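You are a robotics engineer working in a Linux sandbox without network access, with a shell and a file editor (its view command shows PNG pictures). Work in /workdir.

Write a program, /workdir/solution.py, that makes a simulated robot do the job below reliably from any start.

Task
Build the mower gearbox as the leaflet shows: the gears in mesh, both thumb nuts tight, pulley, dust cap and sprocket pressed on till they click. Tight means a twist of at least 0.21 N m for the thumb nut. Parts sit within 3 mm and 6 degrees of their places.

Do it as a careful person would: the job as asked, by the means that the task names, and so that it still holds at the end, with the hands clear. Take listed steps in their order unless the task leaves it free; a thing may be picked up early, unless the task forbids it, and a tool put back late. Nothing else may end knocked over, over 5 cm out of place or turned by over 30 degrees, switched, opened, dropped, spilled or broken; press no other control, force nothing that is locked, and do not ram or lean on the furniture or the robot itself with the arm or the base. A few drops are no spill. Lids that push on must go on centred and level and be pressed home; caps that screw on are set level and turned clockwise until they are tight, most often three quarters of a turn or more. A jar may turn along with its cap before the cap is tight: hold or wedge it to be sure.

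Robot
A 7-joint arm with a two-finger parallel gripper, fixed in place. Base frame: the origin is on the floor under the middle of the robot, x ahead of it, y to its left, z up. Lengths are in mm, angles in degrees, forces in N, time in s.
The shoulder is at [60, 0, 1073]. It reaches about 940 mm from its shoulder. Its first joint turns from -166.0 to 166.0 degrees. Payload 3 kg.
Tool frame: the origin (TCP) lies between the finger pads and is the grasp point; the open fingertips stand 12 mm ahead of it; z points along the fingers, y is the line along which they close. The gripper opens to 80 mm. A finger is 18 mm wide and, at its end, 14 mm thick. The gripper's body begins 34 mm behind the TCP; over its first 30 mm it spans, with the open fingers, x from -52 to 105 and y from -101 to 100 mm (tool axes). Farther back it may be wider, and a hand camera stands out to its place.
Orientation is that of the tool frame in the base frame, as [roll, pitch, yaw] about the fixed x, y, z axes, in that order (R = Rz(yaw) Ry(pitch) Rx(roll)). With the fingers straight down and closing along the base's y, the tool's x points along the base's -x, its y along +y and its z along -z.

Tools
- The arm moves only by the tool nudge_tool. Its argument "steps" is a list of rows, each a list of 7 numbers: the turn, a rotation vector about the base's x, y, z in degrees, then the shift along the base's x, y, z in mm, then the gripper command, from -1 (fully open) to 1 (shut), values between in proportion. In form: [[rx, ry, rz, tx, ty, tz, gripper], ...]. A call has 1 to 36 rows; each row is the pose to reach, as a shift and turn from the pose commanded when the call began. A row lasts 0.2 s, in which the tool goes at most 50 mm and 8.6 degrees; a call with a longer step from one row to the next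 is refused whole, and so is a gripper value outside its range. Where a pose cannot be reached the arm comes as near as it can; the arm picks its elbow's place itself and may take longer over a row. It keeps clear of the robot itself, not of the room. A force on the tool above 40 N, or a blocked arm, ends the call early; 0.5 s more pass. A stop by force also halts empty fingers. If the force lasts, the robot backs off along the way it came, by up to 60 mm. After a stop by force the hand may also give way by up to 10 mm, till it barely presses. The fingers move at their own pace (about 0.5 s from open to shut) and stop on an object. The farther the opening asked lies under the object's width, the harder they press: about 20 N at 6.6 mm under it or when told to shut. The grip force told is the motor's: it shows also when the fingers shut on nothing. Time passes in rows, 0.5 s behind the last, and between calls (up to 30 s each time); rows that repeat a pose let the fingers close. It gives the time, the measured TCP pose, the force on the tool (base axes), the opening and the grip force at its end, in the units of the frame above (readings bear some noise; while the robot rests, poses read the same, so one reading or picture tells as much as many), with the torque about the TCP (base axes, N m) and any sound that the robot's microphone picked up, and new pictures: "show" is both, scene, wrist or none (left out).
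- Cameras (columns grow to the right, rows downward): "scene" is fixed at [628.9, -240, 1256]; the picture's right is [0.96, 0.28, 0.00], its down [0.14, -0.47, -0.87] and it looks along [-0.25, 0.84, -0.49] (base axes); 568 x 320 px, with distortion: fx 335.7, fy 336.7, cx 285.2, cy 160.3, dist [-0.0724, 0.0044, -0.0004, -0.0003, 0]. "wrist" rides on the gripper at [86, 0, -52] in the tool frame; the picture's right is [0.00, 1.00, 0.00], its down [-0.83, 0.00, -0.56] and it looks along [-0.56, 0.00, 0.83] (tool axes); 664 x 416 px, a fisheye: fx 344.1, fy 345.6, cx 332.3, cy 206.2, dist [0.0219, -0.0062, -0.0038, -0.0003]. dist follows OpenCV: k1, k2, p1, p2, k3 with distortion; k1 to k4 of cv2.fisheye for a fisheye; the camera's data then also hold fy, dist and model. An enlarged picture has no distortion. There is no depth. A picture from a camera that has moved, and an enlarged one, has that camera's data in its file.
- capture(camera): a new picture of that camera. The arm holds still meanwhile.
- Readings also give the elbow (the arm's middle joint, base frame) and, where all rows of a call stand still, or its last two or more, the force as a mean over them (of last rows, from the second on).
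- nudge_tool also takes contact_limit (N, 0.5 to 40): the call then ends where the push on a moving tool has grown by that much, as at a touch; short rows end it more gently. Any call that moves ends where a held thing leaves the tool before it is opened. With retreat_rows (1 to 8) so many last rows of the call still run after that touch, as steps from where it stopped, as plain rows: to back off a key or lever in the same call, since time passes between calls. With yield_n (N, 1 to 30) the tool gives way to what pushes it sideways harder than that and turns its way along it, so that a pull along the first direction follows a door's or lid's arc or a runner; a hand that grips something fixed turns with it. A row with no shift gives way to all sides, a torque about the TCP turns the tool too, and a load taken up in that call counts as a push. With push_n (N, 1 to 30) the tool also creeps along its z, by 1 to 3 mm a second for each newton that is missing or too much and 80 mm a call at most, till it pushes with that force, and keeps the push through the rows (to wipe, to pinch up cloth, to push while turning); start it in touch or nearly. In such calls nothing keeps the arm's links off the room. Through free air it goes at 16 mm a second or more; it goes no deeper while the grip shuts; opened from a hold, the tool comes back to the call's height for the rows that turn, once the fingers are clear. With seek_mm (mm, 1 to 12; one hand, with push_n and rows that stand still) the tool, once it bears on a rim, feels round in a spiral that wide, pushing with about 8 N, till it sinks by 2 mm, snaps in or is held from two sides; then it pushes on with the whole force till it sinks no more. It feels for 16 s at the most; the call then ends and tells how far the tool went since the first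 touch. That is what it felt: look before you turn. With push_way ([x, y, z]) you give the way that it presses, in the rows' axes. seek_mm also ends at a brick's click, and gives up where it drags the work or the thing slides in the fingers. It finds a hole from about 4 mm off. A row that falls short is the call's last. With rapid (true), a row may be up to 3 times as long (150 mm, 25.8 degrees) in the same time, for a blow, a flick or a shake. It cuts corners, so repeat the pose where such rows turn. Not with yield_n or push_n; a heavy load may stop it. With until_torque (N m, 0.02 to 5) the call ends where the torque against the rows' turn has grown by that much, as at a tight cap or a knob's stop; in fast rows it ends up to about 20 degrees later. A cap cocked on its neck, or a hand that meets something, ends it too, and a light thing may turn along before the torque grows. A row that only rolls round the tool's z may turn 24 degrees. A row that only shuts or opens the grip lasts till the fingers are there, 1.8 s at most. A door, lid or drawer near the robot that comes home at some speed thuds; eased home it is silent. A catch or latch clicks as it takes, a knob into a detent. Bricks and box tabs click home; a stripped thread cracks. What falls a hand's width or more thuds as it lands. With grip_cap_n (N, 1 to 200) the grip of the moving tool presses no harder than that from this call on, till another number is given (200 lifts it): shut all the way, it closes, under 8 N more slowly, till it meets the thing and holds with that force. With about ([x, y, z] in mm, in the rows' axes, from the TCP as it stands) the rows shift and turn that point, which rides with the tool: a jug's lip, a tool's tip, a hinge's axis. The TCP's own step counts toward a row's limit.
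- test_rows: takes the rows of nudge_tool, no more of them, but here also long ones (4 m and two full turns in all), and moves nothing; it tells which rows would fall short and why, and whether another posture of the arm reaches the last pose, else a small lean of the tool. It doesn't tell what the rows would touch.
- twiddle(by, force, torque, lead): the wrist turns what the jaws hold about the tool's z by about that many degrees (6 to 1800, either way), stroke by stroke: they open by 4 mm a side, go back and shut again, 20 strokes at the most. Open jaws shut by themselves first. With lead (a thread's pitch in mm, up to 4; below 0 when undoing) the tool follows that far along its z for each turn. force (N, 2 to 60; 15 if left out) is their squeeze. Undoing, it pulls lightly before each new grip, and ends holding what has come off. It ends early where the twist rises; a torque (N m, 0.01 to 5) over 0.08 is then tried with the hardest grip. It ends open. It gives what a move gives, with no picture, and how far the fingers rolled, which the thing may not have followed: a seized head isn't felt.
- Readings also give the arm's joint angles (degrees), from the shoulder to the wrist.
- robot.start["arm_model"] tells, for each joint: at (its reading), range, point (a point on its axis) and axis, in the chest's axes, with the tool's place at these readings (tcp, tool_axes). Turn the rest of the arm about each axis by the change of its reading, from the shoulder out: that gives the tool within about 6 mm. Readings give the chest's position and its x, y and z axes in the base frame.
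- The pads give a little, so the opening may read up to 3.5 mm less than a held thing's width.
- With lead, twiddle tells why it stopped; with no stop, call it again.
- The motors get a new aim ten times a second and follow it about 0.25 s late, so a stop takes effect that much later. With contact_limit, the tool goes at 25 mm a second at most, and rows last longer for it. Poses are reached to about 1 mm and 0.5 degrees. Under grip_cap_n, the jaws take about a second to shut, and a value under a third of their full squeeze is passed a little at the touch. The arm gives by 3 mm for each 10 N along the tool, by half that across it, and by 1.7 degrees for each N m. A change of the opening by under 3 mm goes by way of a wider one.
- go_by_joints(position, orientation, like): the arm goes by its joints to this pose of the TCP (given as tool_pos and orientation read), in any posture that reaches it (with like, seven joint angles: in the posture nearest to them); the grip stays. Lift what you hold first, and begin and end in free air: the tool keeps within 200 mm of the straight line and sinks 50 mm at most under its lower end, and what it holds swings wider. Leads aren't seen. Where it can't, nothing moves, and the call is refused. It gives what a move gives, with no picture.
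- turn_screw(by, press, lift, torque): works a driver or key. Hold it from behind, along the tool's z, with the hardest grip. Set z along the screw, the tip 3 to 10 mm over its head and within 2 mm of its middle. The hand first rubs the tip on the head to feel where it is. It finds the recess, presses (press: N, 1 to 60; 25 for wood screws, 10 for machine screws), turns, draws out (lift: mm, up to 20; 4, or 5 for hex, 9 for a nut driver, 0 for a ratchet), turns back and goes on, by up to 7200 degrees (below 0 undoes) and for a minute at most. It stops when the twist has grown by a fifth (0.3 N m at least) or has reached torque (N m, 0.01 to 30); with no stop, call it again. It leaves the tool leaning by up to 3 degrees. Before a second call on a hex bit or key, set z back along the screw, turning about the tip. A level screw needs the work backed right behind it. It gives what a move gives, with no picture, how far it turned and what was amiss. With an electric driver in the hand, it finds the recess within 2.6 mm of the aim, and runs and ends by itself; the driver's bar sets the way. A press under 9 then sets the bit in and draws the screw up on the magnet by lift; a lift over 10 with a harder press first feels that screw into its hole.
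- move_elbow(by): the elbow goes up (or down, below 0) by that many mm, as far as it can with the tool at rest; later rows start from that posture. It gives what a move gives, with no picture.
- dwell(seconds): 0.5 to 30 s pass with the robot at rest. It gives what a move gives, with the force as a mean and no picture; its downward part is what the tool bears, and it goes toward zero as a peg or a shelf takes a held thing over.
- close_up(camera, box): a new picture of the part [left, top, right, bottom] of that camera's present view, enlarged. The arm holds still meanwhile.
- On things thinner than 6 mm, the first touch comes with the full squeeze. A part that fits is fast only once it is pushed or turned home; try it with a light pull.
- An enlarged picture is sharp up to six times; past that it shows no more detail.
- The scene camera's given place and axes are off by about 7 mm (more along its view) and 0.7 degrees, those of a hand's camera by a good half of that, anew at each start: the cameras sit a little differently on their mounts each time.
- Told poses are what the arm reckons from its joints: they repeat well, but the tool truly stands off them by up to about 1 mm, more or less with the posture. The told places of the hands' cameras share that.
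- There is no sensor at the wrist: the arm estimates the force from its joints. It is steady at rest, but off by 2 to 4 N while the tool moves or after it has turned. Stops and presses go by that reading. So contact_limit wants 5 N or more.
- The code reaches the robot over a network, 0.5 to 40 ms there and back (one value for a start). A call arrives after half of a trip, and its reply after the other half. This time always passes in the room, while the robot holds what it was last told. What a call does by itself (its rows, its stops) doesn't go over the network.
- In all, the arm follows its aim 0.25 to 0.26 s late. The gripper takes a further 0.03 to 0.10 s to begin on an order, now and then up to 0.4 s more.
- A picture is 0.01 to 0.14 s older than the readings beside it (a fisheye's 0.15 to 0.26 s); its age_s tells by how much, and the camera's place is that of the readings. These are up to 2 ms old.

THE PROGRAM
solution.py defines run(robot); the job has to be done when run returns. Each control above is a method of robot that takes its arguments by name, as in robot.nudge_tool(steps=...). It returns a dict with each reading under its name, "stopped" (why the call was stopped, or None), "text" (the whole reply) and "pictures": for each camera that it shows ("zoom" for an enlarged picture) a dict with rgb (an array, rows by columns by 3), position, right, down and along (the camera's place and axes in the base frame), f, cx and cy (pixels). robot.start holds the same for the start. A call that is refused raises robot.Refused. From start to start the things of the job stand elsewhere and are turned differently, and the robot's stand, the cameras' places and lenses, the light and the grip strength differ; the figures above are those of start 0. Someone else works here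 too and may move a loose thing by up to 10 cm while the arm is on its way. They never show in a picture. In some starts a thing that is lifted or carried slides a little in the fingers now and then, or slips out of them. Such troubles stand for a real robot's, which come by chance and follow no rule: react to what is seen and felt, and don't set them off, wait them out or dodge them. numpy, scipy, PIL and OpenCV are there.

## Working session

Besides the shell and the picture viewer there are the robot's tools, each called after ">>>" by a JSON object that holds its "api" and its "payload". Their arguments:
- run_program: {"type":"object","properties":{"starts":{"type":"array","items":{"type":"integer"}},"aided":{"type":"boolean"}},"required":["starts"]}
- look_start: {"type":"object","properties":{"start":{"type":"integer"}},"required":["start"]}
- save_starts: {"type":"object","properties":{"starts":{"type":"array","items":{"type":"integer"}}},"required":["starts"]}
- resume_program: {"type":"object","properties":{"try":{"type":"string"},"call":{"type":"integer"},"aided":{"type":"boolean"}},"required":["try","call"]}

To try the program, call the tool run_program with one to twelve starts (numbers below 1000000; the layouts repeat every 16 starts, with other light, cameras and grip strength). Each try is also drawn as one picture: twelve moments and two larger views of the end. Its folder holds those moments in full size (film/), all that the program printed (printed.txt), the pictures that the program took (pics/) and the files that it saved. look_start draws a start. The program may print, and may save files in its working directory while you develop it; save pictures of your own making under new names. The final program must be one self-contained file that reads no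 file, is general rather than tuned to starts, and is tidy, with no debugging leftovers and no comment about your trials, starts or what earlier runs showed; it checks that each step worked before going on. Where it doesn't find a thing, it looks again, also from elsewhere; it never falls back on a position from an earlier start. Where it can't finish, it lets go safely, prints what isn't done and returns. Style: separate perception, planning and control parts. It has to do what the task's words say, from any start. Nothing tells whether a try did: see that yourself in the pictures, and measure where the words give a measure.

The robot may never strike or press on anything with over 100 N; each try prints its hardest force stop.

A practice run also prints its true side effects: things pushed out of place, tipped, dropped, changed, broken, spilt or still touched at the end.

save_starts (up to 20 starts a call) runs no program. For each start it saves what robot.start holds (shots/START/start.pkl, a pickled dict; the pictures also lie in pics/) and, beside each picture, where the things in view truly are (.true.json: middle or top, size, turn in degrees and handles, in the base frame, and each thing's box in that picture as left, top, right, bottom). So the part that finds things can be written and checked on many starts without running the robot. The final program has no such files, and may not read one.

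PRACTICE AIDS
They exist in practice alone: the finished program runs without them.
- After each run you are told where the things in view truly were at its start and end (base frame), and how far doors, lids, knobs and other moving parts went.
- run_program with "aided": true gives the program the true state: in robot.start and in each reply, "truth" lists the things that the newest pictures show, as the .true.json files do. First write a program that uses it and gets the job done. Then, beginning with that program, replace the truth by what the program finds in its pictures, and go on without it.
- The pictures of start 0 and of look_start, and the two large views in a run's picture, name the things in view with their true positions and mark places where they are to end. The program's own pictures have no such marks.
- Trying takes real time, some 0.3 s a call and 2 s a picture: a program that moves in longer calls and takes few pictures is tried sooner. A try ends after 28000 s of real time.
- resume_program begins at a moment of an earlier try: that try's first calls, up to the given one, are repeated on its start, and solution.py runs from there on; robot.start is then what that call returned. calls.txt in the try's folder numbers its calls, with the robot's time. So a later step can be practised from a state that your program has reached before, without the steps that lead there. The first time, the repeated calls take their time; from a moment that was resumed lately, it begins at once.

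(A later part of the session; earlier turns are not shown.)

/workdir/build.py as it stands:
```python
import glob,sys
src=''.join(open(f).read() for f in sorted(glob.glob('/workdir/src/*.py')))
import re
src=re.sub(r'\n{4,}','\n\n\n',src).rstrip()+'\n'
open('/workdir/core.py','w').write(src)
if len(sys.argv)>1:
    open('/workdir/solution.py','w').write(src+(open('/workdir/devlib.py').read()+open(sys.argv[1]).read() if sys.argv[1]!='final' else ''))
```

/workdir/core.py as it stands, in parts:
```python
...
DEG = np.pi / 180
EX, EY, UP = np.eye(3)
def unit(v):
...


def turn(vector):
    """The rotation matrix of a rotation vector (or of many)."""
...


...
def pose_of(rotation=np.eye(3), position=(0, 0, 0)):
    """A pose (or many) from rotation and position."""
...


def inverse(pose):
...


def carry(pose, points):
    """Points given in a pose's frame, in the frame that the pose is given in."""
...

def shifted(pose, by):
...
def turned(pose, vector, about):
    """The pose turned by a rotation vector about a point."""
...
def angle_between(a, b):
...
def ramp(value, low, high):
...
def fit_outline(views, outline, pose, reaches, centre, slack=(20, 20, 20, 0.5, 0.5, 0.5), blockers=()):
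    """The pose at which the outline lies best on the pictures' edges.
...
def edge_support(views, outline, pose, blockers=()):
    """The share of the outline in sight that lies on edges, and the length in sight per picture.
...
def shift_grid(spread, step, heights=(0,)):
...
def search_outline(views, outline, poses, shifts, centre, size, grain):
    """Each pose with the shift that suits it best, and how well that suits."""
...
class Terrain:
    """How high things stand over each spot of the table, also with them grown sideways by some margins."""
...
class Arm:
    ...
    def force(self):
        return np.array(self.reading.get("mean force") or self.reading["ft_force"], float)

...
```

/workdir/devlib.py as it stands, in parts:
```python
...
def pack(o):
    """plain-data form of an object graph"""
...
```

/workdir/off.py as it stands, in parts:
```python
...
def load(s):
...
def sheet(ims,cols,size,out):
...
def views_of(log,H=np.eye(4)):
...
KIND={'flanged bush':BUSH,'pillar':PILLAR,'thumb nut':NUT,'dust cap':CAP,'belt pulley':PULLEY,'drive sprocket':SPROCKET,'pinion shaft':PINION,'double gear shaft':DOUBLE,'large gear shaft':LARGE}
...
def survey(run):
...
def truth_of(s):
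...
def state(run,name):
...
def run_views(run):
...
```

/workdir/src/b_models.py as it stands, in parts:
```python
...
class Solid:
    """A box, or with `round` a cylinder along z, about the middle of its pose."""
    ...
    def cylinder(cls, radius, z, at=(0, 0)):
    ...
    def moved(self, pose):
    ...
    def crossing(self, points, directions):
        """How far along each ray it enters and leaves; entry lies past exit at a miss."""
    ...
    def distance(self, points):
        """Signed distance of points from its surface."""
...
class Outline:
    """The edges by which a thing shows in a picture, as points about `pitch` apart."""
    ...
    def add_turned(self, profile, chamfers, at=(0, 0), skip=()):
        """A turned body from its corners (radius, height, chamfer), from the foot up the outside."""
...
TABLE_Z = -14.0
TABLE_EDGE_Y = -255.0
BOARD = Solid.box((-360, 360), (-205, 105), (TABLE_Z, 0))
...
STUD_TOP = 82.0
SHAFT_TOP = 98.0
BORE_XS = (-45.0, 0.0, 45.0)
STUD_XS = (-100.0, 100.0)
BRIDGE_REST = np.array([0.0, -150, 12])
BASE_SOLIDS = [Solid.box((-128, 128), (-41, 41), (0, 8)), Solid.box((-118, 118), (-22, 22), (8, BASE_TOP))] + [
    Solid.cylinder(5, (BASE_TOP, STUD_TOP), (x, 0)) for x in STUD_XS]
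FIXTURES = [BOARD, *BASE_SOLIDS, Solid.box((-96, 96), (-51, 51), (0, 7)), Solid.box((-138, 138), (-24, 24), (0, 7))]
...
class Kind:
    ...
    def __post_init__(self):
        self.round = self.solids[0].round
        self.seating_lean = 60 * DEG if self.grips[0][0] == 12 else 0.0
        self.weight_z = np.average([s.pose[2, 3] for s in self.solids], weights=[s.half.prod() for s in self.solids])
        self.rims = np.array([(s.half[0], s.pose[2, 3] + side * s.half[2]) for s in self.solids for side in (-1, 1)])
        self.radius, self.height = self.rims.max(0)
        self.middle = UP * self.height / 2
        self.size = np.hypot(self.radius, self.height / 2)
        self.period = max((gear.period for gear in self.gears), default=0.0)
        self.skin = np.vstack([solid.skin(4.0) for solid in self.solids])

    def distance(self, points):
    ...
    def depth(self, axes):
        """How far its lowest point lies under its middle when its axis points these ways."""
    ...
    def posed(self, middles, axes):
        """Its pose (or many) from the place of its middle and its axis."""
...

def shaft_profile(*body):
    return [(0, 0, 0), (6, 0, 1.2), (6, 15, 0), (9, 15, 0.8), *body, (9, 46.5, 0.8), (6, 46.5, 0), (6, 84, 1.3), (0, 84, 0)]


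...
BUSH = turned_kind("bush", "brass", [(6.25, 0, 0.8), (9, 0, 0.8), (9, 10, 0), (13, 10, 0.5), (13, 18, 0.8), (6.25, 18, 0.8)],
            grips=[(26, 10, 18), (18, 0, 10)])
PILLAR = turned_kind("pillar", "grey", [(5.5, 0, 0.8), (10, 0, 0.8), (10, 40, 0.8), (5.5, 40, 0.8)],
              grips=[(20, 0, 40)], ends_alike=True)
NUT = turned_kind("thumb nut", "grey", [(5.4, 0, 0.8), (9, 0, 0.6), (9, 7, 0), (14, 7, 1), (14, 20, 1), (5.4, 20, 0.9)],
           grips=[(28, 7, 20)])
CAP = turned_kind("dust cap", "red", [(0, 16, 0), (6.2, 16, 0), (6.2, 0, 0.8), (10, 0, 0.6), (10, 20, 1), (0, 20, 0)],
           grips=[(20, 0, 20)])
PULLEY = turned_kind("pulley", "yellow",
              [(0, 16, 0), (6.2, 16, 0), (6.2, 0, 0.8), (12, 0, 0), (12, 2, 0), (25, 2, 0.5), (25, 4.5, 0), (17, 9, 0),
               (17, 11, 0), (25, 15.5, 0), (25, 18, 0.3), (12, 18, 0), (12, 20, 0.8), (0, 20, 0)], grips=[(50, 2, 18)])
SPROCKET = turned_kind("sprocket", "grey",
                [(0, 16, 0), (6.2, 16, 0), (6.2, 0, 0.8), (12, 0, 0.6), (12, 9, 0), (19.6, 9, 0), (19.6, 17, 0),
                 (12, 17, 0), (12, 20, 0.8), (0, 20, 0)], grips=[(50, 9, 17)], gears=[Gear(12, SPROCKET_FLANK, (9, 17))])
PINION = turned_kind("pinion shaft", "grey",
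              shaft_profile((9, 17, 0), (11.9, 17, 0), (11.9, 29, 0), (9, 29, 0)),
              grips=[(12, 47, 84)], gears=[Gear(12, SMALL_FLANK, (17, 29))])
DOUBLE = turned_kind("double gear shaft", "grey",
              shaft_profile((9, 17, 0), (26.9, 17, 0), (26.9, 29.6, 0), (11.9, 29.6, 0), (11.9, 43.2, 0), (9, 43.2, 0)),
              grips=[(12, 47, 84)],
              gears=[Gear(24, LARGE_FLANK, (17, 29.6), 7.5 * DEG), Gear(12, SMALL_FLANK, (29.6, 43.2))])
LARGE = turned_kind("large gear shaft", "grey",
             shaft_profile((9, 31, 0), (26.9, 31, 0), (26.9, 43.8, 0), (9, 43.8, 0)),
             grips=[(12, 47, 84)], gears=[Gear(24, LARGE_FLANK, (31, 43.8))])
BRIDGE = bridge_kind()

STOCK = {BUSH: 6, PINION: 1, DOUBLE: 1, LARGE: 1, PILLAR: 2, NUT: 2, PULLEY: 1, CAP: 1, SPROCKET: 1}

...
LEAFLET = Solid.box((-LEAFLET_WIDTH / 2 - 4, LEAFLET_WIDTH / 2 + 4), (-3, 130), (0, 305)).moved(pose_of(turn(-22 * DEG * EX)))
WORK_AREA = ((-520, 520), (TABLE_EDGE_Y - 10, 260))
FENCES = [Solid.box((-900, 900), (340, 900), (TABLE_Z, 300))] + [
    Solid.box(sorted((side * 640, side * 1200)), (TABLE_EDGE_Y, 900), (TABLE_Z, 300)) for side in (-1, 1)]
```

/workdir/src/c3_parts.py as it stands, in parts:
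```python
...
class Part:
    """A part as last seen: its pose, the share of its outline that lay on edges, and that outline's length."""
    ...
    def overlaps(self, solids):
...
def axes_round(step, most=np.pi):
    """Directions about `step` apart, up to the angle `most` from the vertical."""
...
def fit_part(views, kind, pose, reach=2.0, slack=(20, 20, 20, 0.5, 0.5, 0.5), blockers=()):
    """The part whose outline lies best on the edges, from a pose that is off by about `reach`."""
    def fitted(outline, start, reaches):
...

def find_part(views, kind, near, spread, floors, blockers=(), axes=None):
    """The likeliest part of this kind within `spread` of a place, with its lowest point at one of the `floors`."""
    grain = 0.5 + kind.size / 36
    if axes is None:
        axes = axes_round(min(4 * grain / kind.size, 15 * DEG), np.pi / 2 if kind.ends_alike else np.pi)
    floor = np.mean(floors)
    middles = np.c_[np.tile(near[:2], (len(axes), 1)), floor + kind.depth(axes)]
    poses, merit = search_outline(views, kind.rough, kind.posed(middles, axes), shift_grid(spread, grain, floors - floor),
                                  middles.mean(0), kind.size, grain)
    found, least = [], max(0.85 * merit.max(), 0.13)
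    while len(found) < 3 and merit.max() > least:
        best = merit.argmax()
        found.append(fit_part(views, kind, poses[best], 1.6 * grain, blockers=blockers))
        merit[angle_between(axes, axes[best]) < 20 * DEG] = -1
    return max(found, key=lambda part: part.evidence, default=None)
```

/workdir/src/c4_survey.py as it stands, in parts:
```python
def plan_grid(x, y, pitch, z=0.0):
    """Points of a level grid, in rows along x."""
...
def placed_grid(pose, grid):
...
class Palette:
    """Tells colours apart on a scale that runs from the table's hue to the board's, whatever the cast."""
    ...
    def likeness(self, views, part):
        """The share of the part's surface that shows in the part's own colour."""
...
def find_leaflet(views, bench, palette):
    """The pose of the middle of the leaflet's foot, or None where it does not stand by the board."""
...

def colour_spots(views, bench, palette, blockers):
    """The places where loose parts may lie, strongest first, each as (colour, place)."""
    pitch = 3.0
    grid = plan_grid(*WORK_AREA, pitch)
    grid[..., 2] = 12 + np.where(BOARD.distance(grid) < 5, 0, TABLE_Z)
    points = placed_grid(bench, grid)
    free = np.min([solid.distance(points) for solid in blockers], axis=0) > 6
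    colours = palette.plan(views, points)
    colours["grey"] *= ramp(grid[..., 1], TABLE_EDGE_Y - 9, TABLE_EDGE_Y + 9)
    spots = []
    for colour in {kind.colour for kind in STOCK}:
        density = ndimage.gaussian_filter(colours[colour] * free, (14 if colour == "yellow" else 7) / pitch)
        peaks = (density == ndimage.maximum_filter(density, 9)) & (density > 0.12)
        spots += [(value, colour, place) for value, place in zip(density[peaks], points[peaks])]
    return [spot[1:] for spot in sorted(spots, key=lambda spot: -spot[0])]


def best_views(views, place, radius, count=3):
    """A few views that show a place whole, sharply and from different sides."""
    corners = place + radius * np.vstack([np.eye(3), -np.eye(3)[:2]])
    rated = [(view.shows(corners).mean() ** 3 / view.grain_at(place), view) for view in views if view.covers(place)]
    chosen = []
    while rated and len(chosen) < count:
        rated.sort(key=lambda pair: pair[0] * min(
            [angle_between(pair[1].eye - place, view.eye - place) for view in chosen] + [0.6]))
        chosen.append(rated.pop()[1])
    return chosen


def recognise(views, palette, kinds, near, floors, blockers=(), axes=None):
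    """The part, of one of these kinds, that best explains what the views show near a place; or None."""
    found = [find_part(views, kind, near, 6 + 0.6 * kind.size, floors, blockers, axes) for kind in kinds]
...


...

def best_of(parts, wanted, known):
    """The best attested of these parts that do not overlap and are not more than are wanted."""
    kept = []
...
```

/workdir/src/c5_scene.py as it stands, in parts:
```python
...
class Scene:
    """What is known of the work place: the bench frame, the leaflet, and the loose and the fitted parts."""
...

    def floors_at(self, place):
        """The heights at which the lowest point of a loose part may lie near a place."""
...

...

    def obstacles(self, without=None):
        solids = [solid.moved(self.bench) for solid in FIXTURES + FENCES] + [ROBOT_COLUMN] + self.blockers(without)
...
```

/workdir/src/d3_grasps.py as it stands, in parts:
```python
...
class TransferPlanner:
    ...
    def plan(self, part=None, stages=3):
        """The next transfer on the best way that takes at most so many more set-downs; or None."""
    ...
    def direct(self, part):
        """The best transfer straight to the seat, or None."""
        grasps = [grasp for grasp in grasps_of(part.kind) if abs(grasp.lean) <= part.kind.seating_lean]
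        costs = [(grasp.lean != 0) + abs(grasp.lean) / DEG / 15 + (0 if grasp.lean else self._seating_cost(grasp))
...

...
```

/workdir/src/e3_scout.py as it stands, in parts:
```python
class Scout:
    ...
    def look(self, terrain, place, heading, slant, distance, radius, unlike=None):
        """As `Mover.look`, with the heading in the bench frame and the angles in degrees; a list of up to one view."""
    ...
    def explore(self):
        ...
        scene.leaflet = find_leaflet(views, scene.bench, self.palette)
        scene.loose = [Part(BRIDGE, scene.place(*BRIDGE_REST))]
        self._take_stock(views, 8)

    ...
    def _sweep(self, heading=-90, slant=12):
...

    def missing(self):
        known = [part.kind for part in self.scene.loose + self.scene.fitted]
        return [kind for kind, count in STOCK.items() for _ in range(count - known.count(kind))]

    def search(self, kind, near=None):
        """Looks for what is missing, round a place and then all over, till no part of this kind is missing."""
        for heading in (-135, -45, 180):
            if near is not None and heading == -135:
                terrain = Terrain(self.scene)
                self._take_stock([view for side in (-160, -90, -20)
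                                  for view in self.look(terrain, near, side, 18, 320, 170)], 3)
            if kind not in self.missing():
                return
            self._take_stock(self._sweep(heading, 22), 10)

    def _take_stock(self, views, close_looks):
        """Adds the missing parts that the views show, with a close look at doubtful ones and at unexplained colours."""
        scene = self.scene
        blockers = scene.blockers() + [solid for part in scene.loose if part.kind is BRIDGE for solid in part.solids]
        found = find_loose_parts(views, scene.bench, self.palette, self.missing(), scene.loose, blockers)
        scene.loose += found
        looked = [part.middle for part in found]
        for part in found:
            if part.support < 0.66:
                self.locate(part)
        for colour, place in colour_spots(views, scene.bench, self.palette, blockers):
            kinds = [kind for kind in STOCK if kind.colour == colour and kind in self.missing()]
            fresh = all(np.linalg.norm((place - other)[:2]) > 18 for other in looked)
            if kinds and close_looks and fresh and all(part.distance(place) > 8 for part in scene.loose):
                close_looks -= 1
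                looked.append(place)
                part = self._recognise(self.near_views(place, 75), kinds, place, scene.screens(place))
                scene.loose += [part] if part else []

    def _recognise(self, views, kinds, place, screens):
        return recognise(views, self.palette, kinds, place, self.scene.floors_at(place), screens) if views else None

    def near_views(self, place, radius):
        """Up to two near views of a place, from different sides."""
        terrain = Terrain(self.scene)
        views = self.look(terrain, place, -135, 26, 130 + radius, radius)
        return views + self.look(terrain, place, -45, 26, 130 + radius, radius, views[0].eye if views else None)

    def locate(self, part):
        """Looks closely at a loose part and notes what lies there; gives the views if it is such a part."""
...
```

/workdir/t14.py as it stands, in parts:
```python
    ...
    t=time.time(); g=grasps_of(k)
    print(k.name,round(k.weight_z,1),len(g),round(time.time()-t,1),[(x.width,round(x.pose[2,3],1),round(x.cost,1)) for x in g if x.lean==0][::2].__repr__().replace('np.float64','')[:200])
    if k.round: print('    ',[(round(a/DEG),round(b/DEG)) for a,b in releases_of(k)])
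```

```bash
cd /workdir
grep -E "^[a-zT=]|push_n|twiddl" runs/017_start0/log.txt | grep -v "== state" | sed -e "s/'push_way': \[0, 0, -1\]//; s/| joints allow[^|]*//; s/np.float64//g; s/mean force/mf/" | cut -c1-330
```

```text
===== thumb nut at -100 mm along the base
locate thumb nut [214. 101.  11.] [-0.12  0.69 -0.79] 0.83 0 2
held [-0.7   1.2  -1.04] [ 0.01 -0.    0.  ] 0.83 214
base [-0.19  0.12  0.  ] ((0.7482956029947826), (183.33333333333337))
err [-0.1  -0.23  0.18] [-0.07 -0.26  0.  ]
#496 833s nudge_10 {'push_n': 8, } p=[-98.4  -0.1  97. ] F=[-0.1 -2.8  7.8] w=27.6 mf: [-1.49, -1.49, 6.38] 
depth [ 0.18 -0.08 10.08]
#497 841s nudge_15 {'push_n': 10, 'seek_mm': 3, } p=[-98.9  -1.3  94.6] F=[-0.4 -0.4  3.4] w=27.1 mf: [-0.84, -0.45, 10.05] | the tool went since the first touch: [-1.1, -1.1, -2.3] | stopped in row 15: it sank and bears again, or is held from two sides; the commanded pose is now the measured one
depth [-0.24 -1.36  7.68]
#498 890s twiddl {'by': 720, 'force': 15, 'torque': 0.3, 'lead': 1.5} p=[-99.6   0.4  91.8] F=[0.9 1.1 0.6] w=42.9 mf: [1.31, 0.41, 0.32] | fingers rolled: 720.0 | strokes: 6
depth [-1.02  0.41  4.88]
nut [-0.62  0.48  6.44] [ 0. -0.  1.] 0.85
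#501 939s twiddl {'by': 720, 'force': 15, 'torque': 0.3, 'lead': 1.5} p=[-100.3    0.8   88.8] F=[-0.3 -0.4  1.5] w=41.9 mf: [-0.44, -0.37, 1.16] | fingers rolled: 720.0 | strokes: 6
depth [-1.65  0.76  1.88]
nut [-1.08  0.64  3.33] [ 0.   -0.01  1.  ] 0.84
#504 991s twiddl {'by': 720, 'force': 15, 'torque': 0.3, 'lead': 1.5} p=[-99.5   0.7  86.4] F=[-1.3  1.1  0.7] w=41.9 mf: [-0.89, 1.39, 1.04] | fingers rolled: 720.0 | strokes: 6
depth [-0.88  0.69 -0.52]
nut [-0.8   0.88  0.82] [ 0. -0.  1.] 0.84
seated [-0.55  0.63  0.74] [-0. -0.  1.] 0.87 301
===== thumb nut at +100 mm along the base
locate thumb nut [73. 77. 11.] [ 0.03  0.48 -0.67] 0.82 0 2
held [0.44 1.14 0.62] [0.01 0.01 0.  ] 0.83 223
base [-0.66 -0.11 -0.  ] ((0.6751520084454061), (201.875))
err [-0.05 -0.14  0.35] [-0.04 -0.12 -0.  ]
#533 1030s nudge_10 {'push_n': 8, } p=[100.3   0.6 103.8] F=[-2.3 -1.8  7.5] w=26.8 mf: [-2.5, 0.66, 5.88] 
depth [-0.9  -0.14  9.25]
#534 1034s nudge_15 {'push_n': 10, 'seek_mm': 3, } p=[100.3   0.6 103.5] F=[-1.6  0.8 -1.2] w=26.8 mf: [-1.97, 0.62, 6.67] | the tool went since the first touch: [-0.1, -0.1, -0.3] | stopped in row 15: it sank and bears again, or is held from two sides; the commanded pose is now the measured one
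depth [-0.9  -0.14  8.95]
#535 1083s twiddl {'by': 720, 'force': 15, 'torque': 0.3, 'lead': 1.5} p=[100.7  -1.5 100.8] F=[-1.6 -0.8 -0.2] w=41.9 mf: [-1.14, 0.35, -0.38] | fingers rolled: 720.0 | strokes: 6
depth [-0.54 -2.19  6.25]
nut [-0.61 -1.19  6.77] [ 0. -0.  1.] 0.88
#538 1133s twiddl {'by': 720, 'force': 15, 'torque': 0.3, 'lead': 1.5} p=[100.7  -0.3  98.3] F=[-0.9  0.9 -1. ] w=41.9 mf: [0.31, 1.25, -1.92] | fingers rolled: 720.0 | strokes: 6
depth [-0.47 -0.99  3.75]
nut [-0.8  -0.39  3.48] [ 0.   -0.01  1.  ] 0.88
#541 1184s twiddl {'by': 720, 'force': 15, 'torque': 0.3, 'lead': 1.5} p=[100.6  -0.3  95.3] F=[-0.7  1.6 -2.2] w=41.7 mf: [-0.11, 1.22, -1.84] | fingers rolled: 720.0 | strokes: 6
depth [-0.62 -0.99  0.75]
nut [-0.67 -0.42  1.12] [ 0.01 -0.    1.  ] 0.88
seated [-0.63  0.02  0.53] [-0.   -0.01  1.  ] 0.87 306
===== pulley at -45 mm along the base
locate pulley [  78. -222.    3.] [-0.5  -0.15 -0.85] 0.8 20 2
held [-0.63  0.79  0.23] [ 0.01 -0.01  0.  ] 0.75 595
base [-0.79  0.39  0.  ] ((0.6297376680986574), (64.375))
err [ 0.27 -0.02  0.1 ] [ 0.08  0.04 -0.1 ]
#568 1223s nudge_12 {'push_n': 8, } p=[-44.4   0.8 100. ] F=[-1.5 -2.3  3.6] w=49.5 mf: [-1.43, -0.63, 1.53] | heard: snap
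depth [-0.3   0.69 -0.2 ]
#569 1230s nudge_15 {'push_n': 10, , 'seek_mm': 3} p=[-41.4  -2.3  98.9] F=[-1.2  1.6  0.5] w=49.0 mf: [-1.76, -1.12, 7.14] | the tool went since the first touch: [-0.1, -4.5, -1.0] | stopped in row 15: it sank and bears again, or is held from two sides; the commanded pose is now the measured one
depth [ 2.74 -2.35 -1.3 ]
#570 1234s nudge_15 {'push_n': 20, } p=[-42.9  -0.3  94.1] F=[-1.1 -3.5 19.3] w=49.0 mf: [-3.29, -1.0, 16.71] 
depth [ 1.19 -0.37 -6.1 ]
#571 1237s nudge_15 {'push_n': 30, } p=[-42.7   0.3  93.4] F=[-0.8 -5.9 28.3] w=49.4 mf: [-5.33, -4.84, 28.2] 
depth [ 1.47  0.19 -6.8 ]
seated [-0.38  1.07 -0.  ] [-0.  0.  1.] 0.8 631
===== dust cap at -0 mm along the base
locate dust cap [ -89. -229.   -2.] [ 0.07  0.18 -0.23] 0.76 0 2
held [-1.38  0.55  0.16] [ 0. -0.  0.] 0.81 123
base [-0.83  0.36  0.  ] ((0.5730484771046204), (78.33333333333331))
err [0.21 0.15 0.58] [ 0.08 -0.19 -0.  ]
#598 1273s nudge_12 {'push_n': 8, } p=[ 1.   0.2 97.7] F=[-1.2  1.5  8. ] w=18.9 mf: [0.2, 1.38, 3.49] 
depth [-0.49  0.43  1.08]
#599 1276s nudge_15 {'push_n': 10, , 'seek_mm': 3} p=[ 0.2  0.7 96.6] F=[-0.4  0.3 -0.7] w=18.9 mf: [0.06, 1.28, 8.6] | the tool went since the first touch: [-0.3, 0.8, -1.0] | heard: snap | stopped in row 11: it sank and bears again, or is held from two sides; the commanded pose is now the measured one
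depth [-1.27  0.93 -0.02]
#600 1279s nudge_15 {'push_n': 20, } p=[-0.2  1.8 96.6] F=[-0.3 -6.6 20.1] w=19.1 mf: [-4.36, -4.64, 18.7] 
depth [-1.63  1.99 -0.02]
#601 1283s nudge_15 {'push_n': 30, } p=[-0.3  2.  96.4] F=[ 1.  -8.9 31.8] w=19.1 mf: [-5.02, -6.85, 29.37] 
depth [-1.77  2.27 -0.22]
seated [-0.15  0.73  0.05] [0.01 0.   1.  ] 0.92 165
===== sprocket at +45 mm along the base
locate sprocket [ 228. -219.   -1.] [-0.12 -0.    2.18] 0.67 11 2
held [ 0.71  0.74 -0.73] [ 0.01 -0.01  0.  ] 0.58 393
base [-0.43  0.38  0.  ] ((0.7054752176264568), (141.66666666666669))
err [-0.16  0.28  0.48] [0.17 0.22 0.  ]
#628 1322s nudge_12 {'push_n': 8, } p=[ 44.6   1.4 119.2] F=[ 0.5 -2.9  7.1] w=49.9 mf: [-1.39, -2.91, 5.7] 
depth [-0.16  0.42 15.98]
#629 1325s nudge_15 {'push_n': 10, , 'seek_mm': 3} p=[ 45.1   1.2 112.5] F=[ 0.6 -3.   0.9] w=49.9 mf: [-1.11, -4.02, 8.58] | the tool went since the first touch: [0.0, -1.0, -6.9] | stopped in row 13: it sank and bears again, or is held from two sides; the commanded pose is now the measured one
depth [0.34 0.21 9.28]
#630 1328s nudge_15 {'push_n': 20, } p=[45.1  1.8 97.5] F=[ 3.  -7.9 18.6] w=49.9 mf: [-3.76, -6.65, 14.18] | heard: snap
depth [ 0.34  0.78 -5.72]
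#631 1332s nudge_15 {'push_n': 30, } p=[44.4  3.  91.4] F=[ 4.5 -9.  28.9] w=50.1 mf: [-4.16, -8.88, 26.72] 
depth [ -0.37   2.05 -11.82]
seated [ 1.91 -1.7   0.99] [ 0. -0.  1.] 0.67 396
```

```bash
cd /workdir
for r in 016 017; do ls -l --time-style=full-iso runs/${r}_start0/ | awk '{print $7,$9}' | cut -c1-8,19- | sort | sed -n '2p;3p;4p;$p' | tr '\n' ' '; echo; done; du -sh runs; df -h /workdir | tail -1; python3 - <<'EOF'
from off import *
V=[v for v in run_views('017') if 'near_views' not in v.tag and 'take' not in v.tag]
print([v.n for v in V])
sheet([v.rgb for v in [V[0],V[1],V[4]]+V[10:]],5,300,'v/a.png')
EOF
```

```text
00:00:00 calls.txt 00:00:00 film.png 08:27:58 solution.py 08:47:41 film 
00:00:00 calls.txt 00:00:00 film.png 09:24:36 solution.py 10:07:27 film 
849M	runs
/dev/vda        252G  2.3G   79G   3% /
[494, 500, 503, 506, 510, 531, 537, 540, 543, 547, 566, 575, 596, 605, 626, 635]
```

View /workdir/v/a.png

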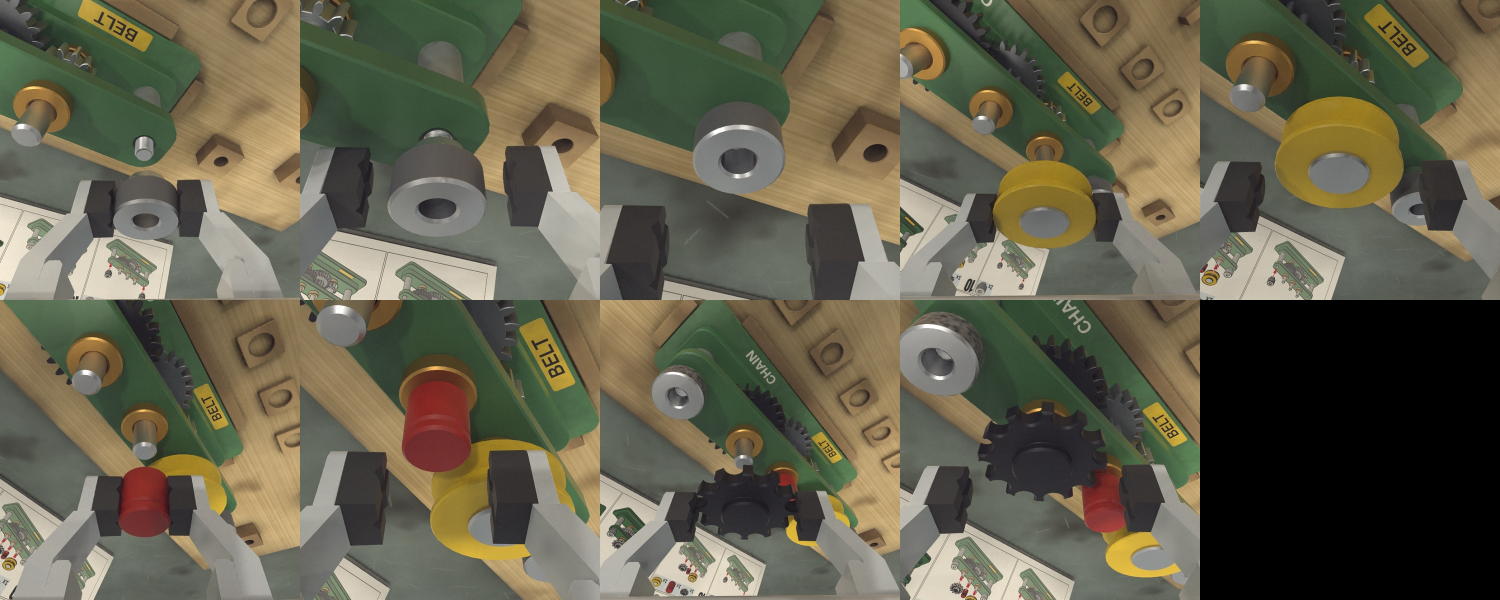

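```bash
cd /workdir && python3 - <<'EOF'
from off import *
b=state('017','done17'); B=b.scene.bench
for v in run_views('017'):
    if v.n in (575,605,635): print(v.n,carry(inverse(B),v.tool[:3,3]))
EOF
grep -E "^#(576|606) " runs/017_start0/log.txt | cut -c1-130;  grep -E "^#(217|218|219|370|371|372|113|114|115) " runs/016_start0/log.txt | sed "s/{.*}//" | cut -c1-90
```

```text
575 [-41.53  -2.97 116.25]
605 [  0.12   0.92 118.45]
635 [ 43.89   0.13 115.55]
#576 1242s nudge_1  p=[-41.5  -3.4 141.6] F=[-0.2 -1.2 -0.3] w=58.2 
#606 1288s nudge_1  p=[ -0.    0.2 141.3] F=[ 0.1  1.1 -0.5] w=28.1 
#113 155s nudge_15  p=[-43.4  -0.7  36. ] F=[-2.4  2.5 -1.2] w=24.6 mean force: [0.66, 0.2
#114 156s nudge_1  p=[-43.4  -0.8  36. ] F=[-1.8  1.8 -1.4] w=33.6 
#115 157s nudge_3  p=[-43.6  -0.6  76.1] F=[ 0.6  0.4 -2.6] w=33.6 
#217 371s nudge_15  p=[ 4.5 -1.5 78.9] F=[-1.5  2.1  3.3] w=11.7 mean force: [0.67, 0.12, 
#218 374s nudge_1  p=[ 4.5 -1.3 79.1] F=[-0.1  1.2 -1.5] w=19.6 
#219 375s nudge_3  p=[  3.6  -3.1 116. ] F=[-0.  -0.4 -0.4] w=19.6 
#370 643s nudge_15  p=[-43.1  -2.   84.5] F=[ 2.5 -3.4  8.6] w=24.8 mean force: [-0.08, -0
#371 645s nudge_1  p=[-43.   -2.   84.6] F=[-2.2  0.1 -0.3] w=33.8 
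#372 646s nudge_3  p=[-45.7  -3.2 120.5] F=[-0.4 -0.4 -2.1] w=33.8 
```

```bash
cd /workdir
python3 - <<'EOF'
def edit(p,*pairs):
    p='/workdir/src/'+p; s=open(p).read()
    for a,b in pairs:
        assert a in s,(p,a); s=s.replace(a,b)
    open(p,'w').write(s)
def cut(p,a,b,new):
    p='/workdir/src/'+p; s=open(p).read(); i=s.index(a); j=s.index(b,i) if b else len(s)
    open(p,'w').write(s[:i]+new+s[j:])
edit('b_models.py',("STOCK = {BUSH: 6, PINION: 1, DOUBLE: 1, LARGE: 1, PILLAR: 2, NUT: 2, PULLEY: 1, CAP: 1, SPROCKET: 1}",
"""STOCK = {BRIDGE: 1, BUSH: 6, PINION: 1, DOUBLE: 1, LARGE: 1, PILLAR: 2, NUT: 2, PULLEY: 1, CAP: 1, SPROCKET: 1}
SHAFTS = (PINION, DOUBLE, LARGE)
PRESS_ONS = (PULLEY, CAP, SPROCKET)"""),
("        self.seating_lean = 60 * DEG if self.grips[0][0] == 12 else 0.0\n",""),
('''def shaft_profile(''','''def peg_outline(radius, length):
    """A round peg, from the middle of its top."""
    outline = Outline([Solid.cylinder(radius, (-length, 0))], 0.8)
    outline.add_turned([(0, -length, 0), (radius, -length, 0), (radius, 0, radius / 5), (0, 0, 0)], True)
    return outline


def shaft_profile('''),
("SHAFT_TOP = 98.0\n","SHAFT_TOP = 98.0\nTHREAD_PITCH = 1.5\n"))
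edit('d3_grasps.py',("if abs(grasp.lean) <= part.kind.seating_lean]","if abs(grasp.lean) <= 60 * DEG * (part.kind in SHAFTS)]"))
cut('c3_parts.py','def find_part',None,'''def find_part(views, kind, near, spread, floors, blockers=(), axes=None):
    """The likeliest part of this kind within `spread` of a place, with its lowest point at one of the `floors`."""
    grain, floor = min(0.5 + kind.size / 36, 2.5), np.mean(floors)
    if not kind.round:
        axes = np.tile(UP, (60, 1))
    elif axes is None:
        axes = axes_round(min(4 * grain / kind.size, 15 * DEG), np.pi / 2 if kind.ends_alike else np.pi)
    middles = np.c_[np.tile(near[:2], (len(axes), 1)), floor + kind.depth(axes)]
    poses = kind.posed(middles, axes)
    if not kind.round:
        poses = poses @ pose_of(turn(np.outer(np.arange(60) * 3 * DEG, UP)))
    poses, merit = search_outline(views, kind.rough, poses, shift_grid(spread, grain, floors - floor),
                                  middles.mean(0), kind.size, grain)
    found, least = [], max(0.85 * merit.max(), 0.13)
    while len(found) < 3 and merit.max() > least:
        best = merit.argmax()
        found.append(fit_part(views, kind, poses[best], 1.6 * grain, blockers=blockers))
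        merit[angle_between(axes, axes[best]) < 20 * DEG] = -1
    return max(found, key=lambda part: part.evidence, default=None)


def find_held(view, held, tool):
    """The part in the fingers, with its pose in the tool frame: it may have slid and turned between the pads."""
    kind, pose = held.kind, tool @ held.pose
    middle = carry(pose, kind.middle)
    ray = unit(middle - view.eye)
    poses = np.array([shifted(turned(pose, angle * DEG * tool[:3, 1], tool[:3, 3]), depth * ray)
                      for angle in range(-36, 37, 4) for depth in (-8, -4, 0, 4, 8)])
    shifts = np.outer(np.arange(-14, 14.1, 0.7), np.cross(ray, tool[:3, 1]))
    poses, merit = search_outline([view], kind.rough, poses, shifts, middle, kind.size + 12, 0.4 + kind.size / 50)
    kept, slid = (fit_part([view], kind, start, 1.6, (slack, slack, 1.5, 0.05, 0.05, 0.5))
                  for start, slack in ((pose, 0.5), (poses[merit.argmax()], 3)))
    seen = slid if slid.support > kept.support + 0.04 else kept
    return replace(seen, pose=inverse(tool) @ seen.pose)


def find_mate(view, outline, pose, blockers):
    """How far sideways the thing that a part goes on stands from where it was expected; zero where it is not clear."""
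    seen = fit_outline([view], outline, pose, (4, 3, 2, 1.2, 0.8), np.zeros(3), (3, 3, 0.4, 1e-4, 1e-4, 1e-4), blockers)
    support, length = edge_support([view], outline, seen, blockers)
    offset = (seen - pose)[:3, 3] * (1, 1, 0)
    return offset if support > 0.5 and length > 25 and np.linalg.norm(offset) < 5 else np.zeros(3)
''')
cut('c4_survey.py','def colour_spots','def best_views','''def colour_spots(views, scene, palette, colours):
    """The places where loose parts of these colours may lie, strongest first, each as (colour, place)."""
    pitch = 3.0
    grid = plan_grid(*WORK_AREA, pitch)
    points = placed_grid(scene.bench, grid)
    points[..., 2] = scene.floor_under(points) + 12
    shares = palette.plan(views, points)
    shares["grey"] *= ramp(grid[..., 1], TABLE_EDGE_Y - 9, TABLE_EDGE_Y + 9)
    weights = np.where(points[..., 2] > scene.bench[2, 3] + 19, 0.5, 1)
    spots = []
    for colour in colours:
        explained = np.min([solid.distance(points - 10 * UP) for solid in scene.fixed_things(colour)], axis=0) < 9
        blur = {"yellow": 14, "green": 40}.get(colour, 7) / pitch
        density = ndimage.gaussian_filter(shares[colour] * weights * ~explained, blur)
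        peaks = (density == ndimage.maximum_filter(density, 9)) & (density > 0.12)
        spots += [(value, colour, place) for value, place in zip(density[peaks], points[peaks])]
    return [spot[1:] for spot in sorted(spots, key=lambda spot: -spot[0])]


''')
cut('c4_survey.py','def recognise','def best_of','''def recognise(views, scene, palette, kinds, near, axes=None):
    """The part, of one of these kinds, that best explains what the views show near a place; or None."""
    floors, screens = scene.floors_at(near), scene.screens(near)
    found = [find_part(views, kind, near, 6 + 0.6 * kind.size, floors, screens, axes) for kind in kinds]
    found = [part for part in found if part and part.plausible
             and not part.overlaps(screens) and palette.likeness(views, part) > 0.2]
    return max(found, key=lambda part: part.evidence, default=None)


def find_loose_parts(views, scene, palette, spots):
    """The missing parts that the views show at these spots."""
    wanted, found = scene.missing(), []
    for axes, allowance in ((np.array([UP, -UP]), 40), (None, 14)):
        for colour, place in spots:
            sure = [part for part in found if part.support > 0.6]
            kinds = [kind for kind in STOCK
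                     if kind.colour == colour and sum(part.kind is kind for part in sure) < wanted.count(kind)]
            explained = any(part.kind.colour == colour and part.distance(place) < 8 for part in sure + scene.loose)
            some = best_views(views, place, 90 if BRIDGE in kinds else 30) if kinds and allowance and not explained else []
            if len(some) > 1:
                allowance -= 1
                part = recognise(some, scene, palette, kinds, place, axes)
                found = best_of(found + [part] * bool(part), wanted, scene.loose)
    return found


''')
cut('c5_scene.py','    def floors_at','    def obstacles','''    def missing(self):
        """The kinds of the parts that are not accounted for, with repeats."""
        known = [part.kind for part in self.loose + self.fitted]
        return [kind for kind, count in STOCK.items() for _ in range(count - known.count(kind))]

    def floor_under(self, points):
        """How high the table, the fixtures and the fitted parts stand at these places."""
        above = points * (1, 1, 0) + 2000 * UP
        heights = np.full(points.shape[:-1], self.bench[2, 3] + TABLE_Z)
        for solid in [solid.moved(self.bench) for solid in FIXTURES] + [s for part in self.fitted for s in part.solids]:
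            enter, leave = solid.crossing(above, -UP)
            heights = np.where(enter < leave, np.maximum(heights, 2000 - enter), heights)
        return heights

    def floors_at(self, place):
        """The heights at which the lowest point of a loose part may lie near a place."""
        levels = self.floor_under(place + shift_grid(30, 5))
        steps = np.arange(levels.min() - 2, levels.max() + 3, 2.0)
        gaps = levels - steps[:, None]
        return steps[((gaps > -3) & (gaps < 15)).mean(1) > 0.03]

    def fixed_things(self, colour):
        """The solids that show this colour though they are no loose part."""
        base = {"green": BASE_SOLIDS[:2], "grey": BASE_SOLIDS[2:]}.get(colour, [])
        solids = [solid.moved(self.bench) for solid in base + FENCES]
        solids += [solid for part in self.fitted if part.kind.colour == colour for solid in part.solids]
        return solids if self.leaflet is None else solids + [LEAFLET.moved(self.leaflet)]

    def blockers(self, without=None):
        """The base, the leaflet and all that is fitted."""
        solids = [solid.moved(self.bench) for solid in BASE_SOLIDS]
        solids += [solid for part in self.fitted if part is not without for solid in part.solids]
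        return solids if self.leaflet is None else solids + [LEAFLET.moved(self.leaflet)]

    def screens(self, place, without=None):
        """All that may hide something at this place."""
        near = [part for part in self.loose if part is not without and part.distance(place) < 110]
        return self.blockers(without) + [solid for part in near for solid in part.solids] + [BOARD.moved(self.bench)]

''')
cut('e3_scout.py','    def missing',None,'''    def search(self, kind, near=None):
        """Looks for what is missing, round a place and then all over, till no part of this kind is missing."""
        if near is not None and kind in self.scene.missing():
            terrain = Terrain(self.scene)
            self._take_stock([view for side in (-160, -90, -20)
                              for view in self.look(terrain, near, side, 18, 320, 170)], 3, near)
        for heading in (-140, -40):
            if kind in self.scene.missing():
                self._take_stock(self._sweep(heading, 20), 10)

    def _take_stock(self, views, close_looks, near=None):
        """Adds the missing parts that the views show, with a close look at doubtful ones and at unexplained colours."""
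        scene = self.scene
        spots = [(colour, place) for colour, place
                 in colour_spots(views, scene, self.palette, {kind.colour for kind in scene.missing()})
                 if near is None or np.linalg.norm((place - near)[:2]) < 170]
        found = find_loose_parts(views, scene, self.palette, spots)
        scene.loose += found
        looked = [part.middle for part in found]
        for part in found:
            if part.support < 0.66:
                self.locate(part)
        for colour, place in spots:
            kinds = [kind for kind in STOCK if kind.colour == colour and kind in scene.missing()]
            fresh = all(np.linalg.norm((place - other)[:2]) > 18 for other in looked)
            if kinds and close_looks and fresh and all(part.distance(place) > 8 for part in scene.loose):
                close_looks -= 1
                looked.append(place)
                near_views = self.near_views(place, max(kind.size for kind in kinds) + 35)
                scene.loose += filter(None, [near_views and recognise(near_views, scene, self.palette, kinds, place)])

    def near_views(self, place, radius):
        """Up to two near views of a place, from different sides."""
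        terrain = Terrain(self.scene)
        views = self.look(terrain, place, -135, 26, 130 + radius, radius)
        return views + self.look(terrain, place, -45, 26, 130 + radius, radius, views[0].eye if views else None)

    def locate(self, part):
        """Looks closely at a loose part and notes what lies there; gives the views if it is such a part."""
        scene, kind = self.scene, part.kind
        views = self.near_views(part.middle, kind.size + 35)
        scene.loose.remove(part)
        if not views:
            return []
        seen = fit_part(views, kind, part.pose, 2.5, blockers=scene.screens(part.middle))
        rivals = [seen] if seen.plausible and self.palette.likeness(views, seen) > 0.2 else []
        if not rivals or seen.support < 0.72:
            kinds = [other for other in STOCK if other.colour == kind.colour and other in scene.missing()]
            rivals += filter(None, [recognise(views, scene, self.palette, kinds, part.middle)])
        if not rivals:
            return []
        seen = max(rivals, key=lambda rival: rival.evidence)
        part.kind, part.pose, part.support, part.length = seen.kind, seen.pose, seen.support, seen.length
        scene.loose.append(part)
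        return views if part.kind is kind else []
''')
edit('e3_scout.py',("        scene.loose = [Part(BRIDGE, scene.place(*BRIDGE_REST))]\n",""))
EOF
python3 build.py
cat > t11.py <<'EOF'
from off import *
import sys
cal=pickle.load(open('v/cal.pkl','rb'))
for s in sys.argv[1:]:
    if s=='012_start8': V,B,H=survey(s); s=8; T=truth_of(s)
    elif '_' in s:
        b=state(s,'explored'); b=b[1] if isinstance(b,tuple) else b; B=b.scene.bench; H=b.mover.mount
        V=[v for v in run_views(s) if '_sweep' in v.tag][:15]; s=int(s.split('start')[1]); T=truth_of(s)
    else:
        s=int(s); log,T=load(s); T=T['truth']; H,B=cal[s]; V=[v for v in views_of(log,H) if v.tag in('grid','cal')]
    t=time.time()
    pal=Palette(V,B); S=Scene(B,find_leaflet(V,B,pal)); t1=time.time()
    sp=colour_spots(V,S,pal,{k.colour for k in STOCK}); S.loose=P=find_loose_parts(V,S,pal,sp)
    pickle.dump(pack(S),open(f'v/scene{s}.pkl','wb'))
    print(s,'spots',len(sp),'found',len(P),round(time.time()-t1),'s min',[(p.kind.name[:4],round(float(p.support),2),round(p.length)) for p in sorted(P,key=lambda p:p.support)[:3]],flush=True)
    for th in T:
        if th['name'] not in KIND: continue
        k=KIND[th['name']]; c=[p for p in P if p.kind is k]; p=min(c,key=lambda p:np.linalg.norm(p.middle-th['centre']),default=None)
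        if p is None: print('   MISSING',k.name,carry(inverse(B),th['centre']),th['tilt']); continue
        e=np.linalg.norm(p.middle-th['centre']); te=p.tilt/DEG; te=min(te,180-te) if k.ends_alike else te
        if e>8 or abs(te-th['tilt'])>14: print('   BAD',k.name,carry(inverse(B),th['centre']),round(e),round(te),th['tilt'],round(p.support,2))
EOF
sed -i "s/^KIND={/KIND={'bridge plate':BRIDGE,/" off.py
export OMP_NUM_THREADS=1 OPENBLAS_NUM_THREADS=1; (timeout 500 python3 t11.py 012_start8 014_start0 2 > v/o1.txt 2>&1 &  timeout 500 python3 t11.py 13 12 10 > v/o2.txt 2>&1; wait); cat v/o1.txt v/o2.txt
```

```text
8 spots 61 found 17 28 s min [('spro', 0.5, 312), ('larg', 0.57, 140), ('dust', 0.62, 137)]
   BAD large gear shaft [-398.7   -49.32   19.01] 228 91 62 0.57
0 spots 51 found 17 22 s min [('pini', 0.57, 344), ('pill', 0.6, 263), ('bush', 0.61, 304)]
2 spots 52 found 17 20 s min [('spro', 0.56, 392), ('bush', 0.62, 281), ('dust', 0.64, 174)]
13 spots 59 found 17 13 s min [('brid', 0.53, 368), ('thum', 0.54, 423), ('spro', 0.61, 408)]
12 spots 47 found 16 42 s min [('pini', 0.34, 419), ('brid', 0.44, 356), ('doub', 0.52, 554)]
   BAD thumb nut [268.68  55.85  11.72] 159 1 0 0.6
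   MISSING pulley [  47.67 -225.42    3.72] 19
10 spots 63 found 15 55 s min [('pill', 0.56, 281), ('doub', 0.58, 582), ('bush', 0.59, 408)]
   BAD bush [370.17 -24.47   0.81] 350 3 74 0.63
   MISSING pinion shaft [-171.95  124.15   30.81] 0
   MISSING large gear shaft [-247.58  143.36   20.81] 60
```

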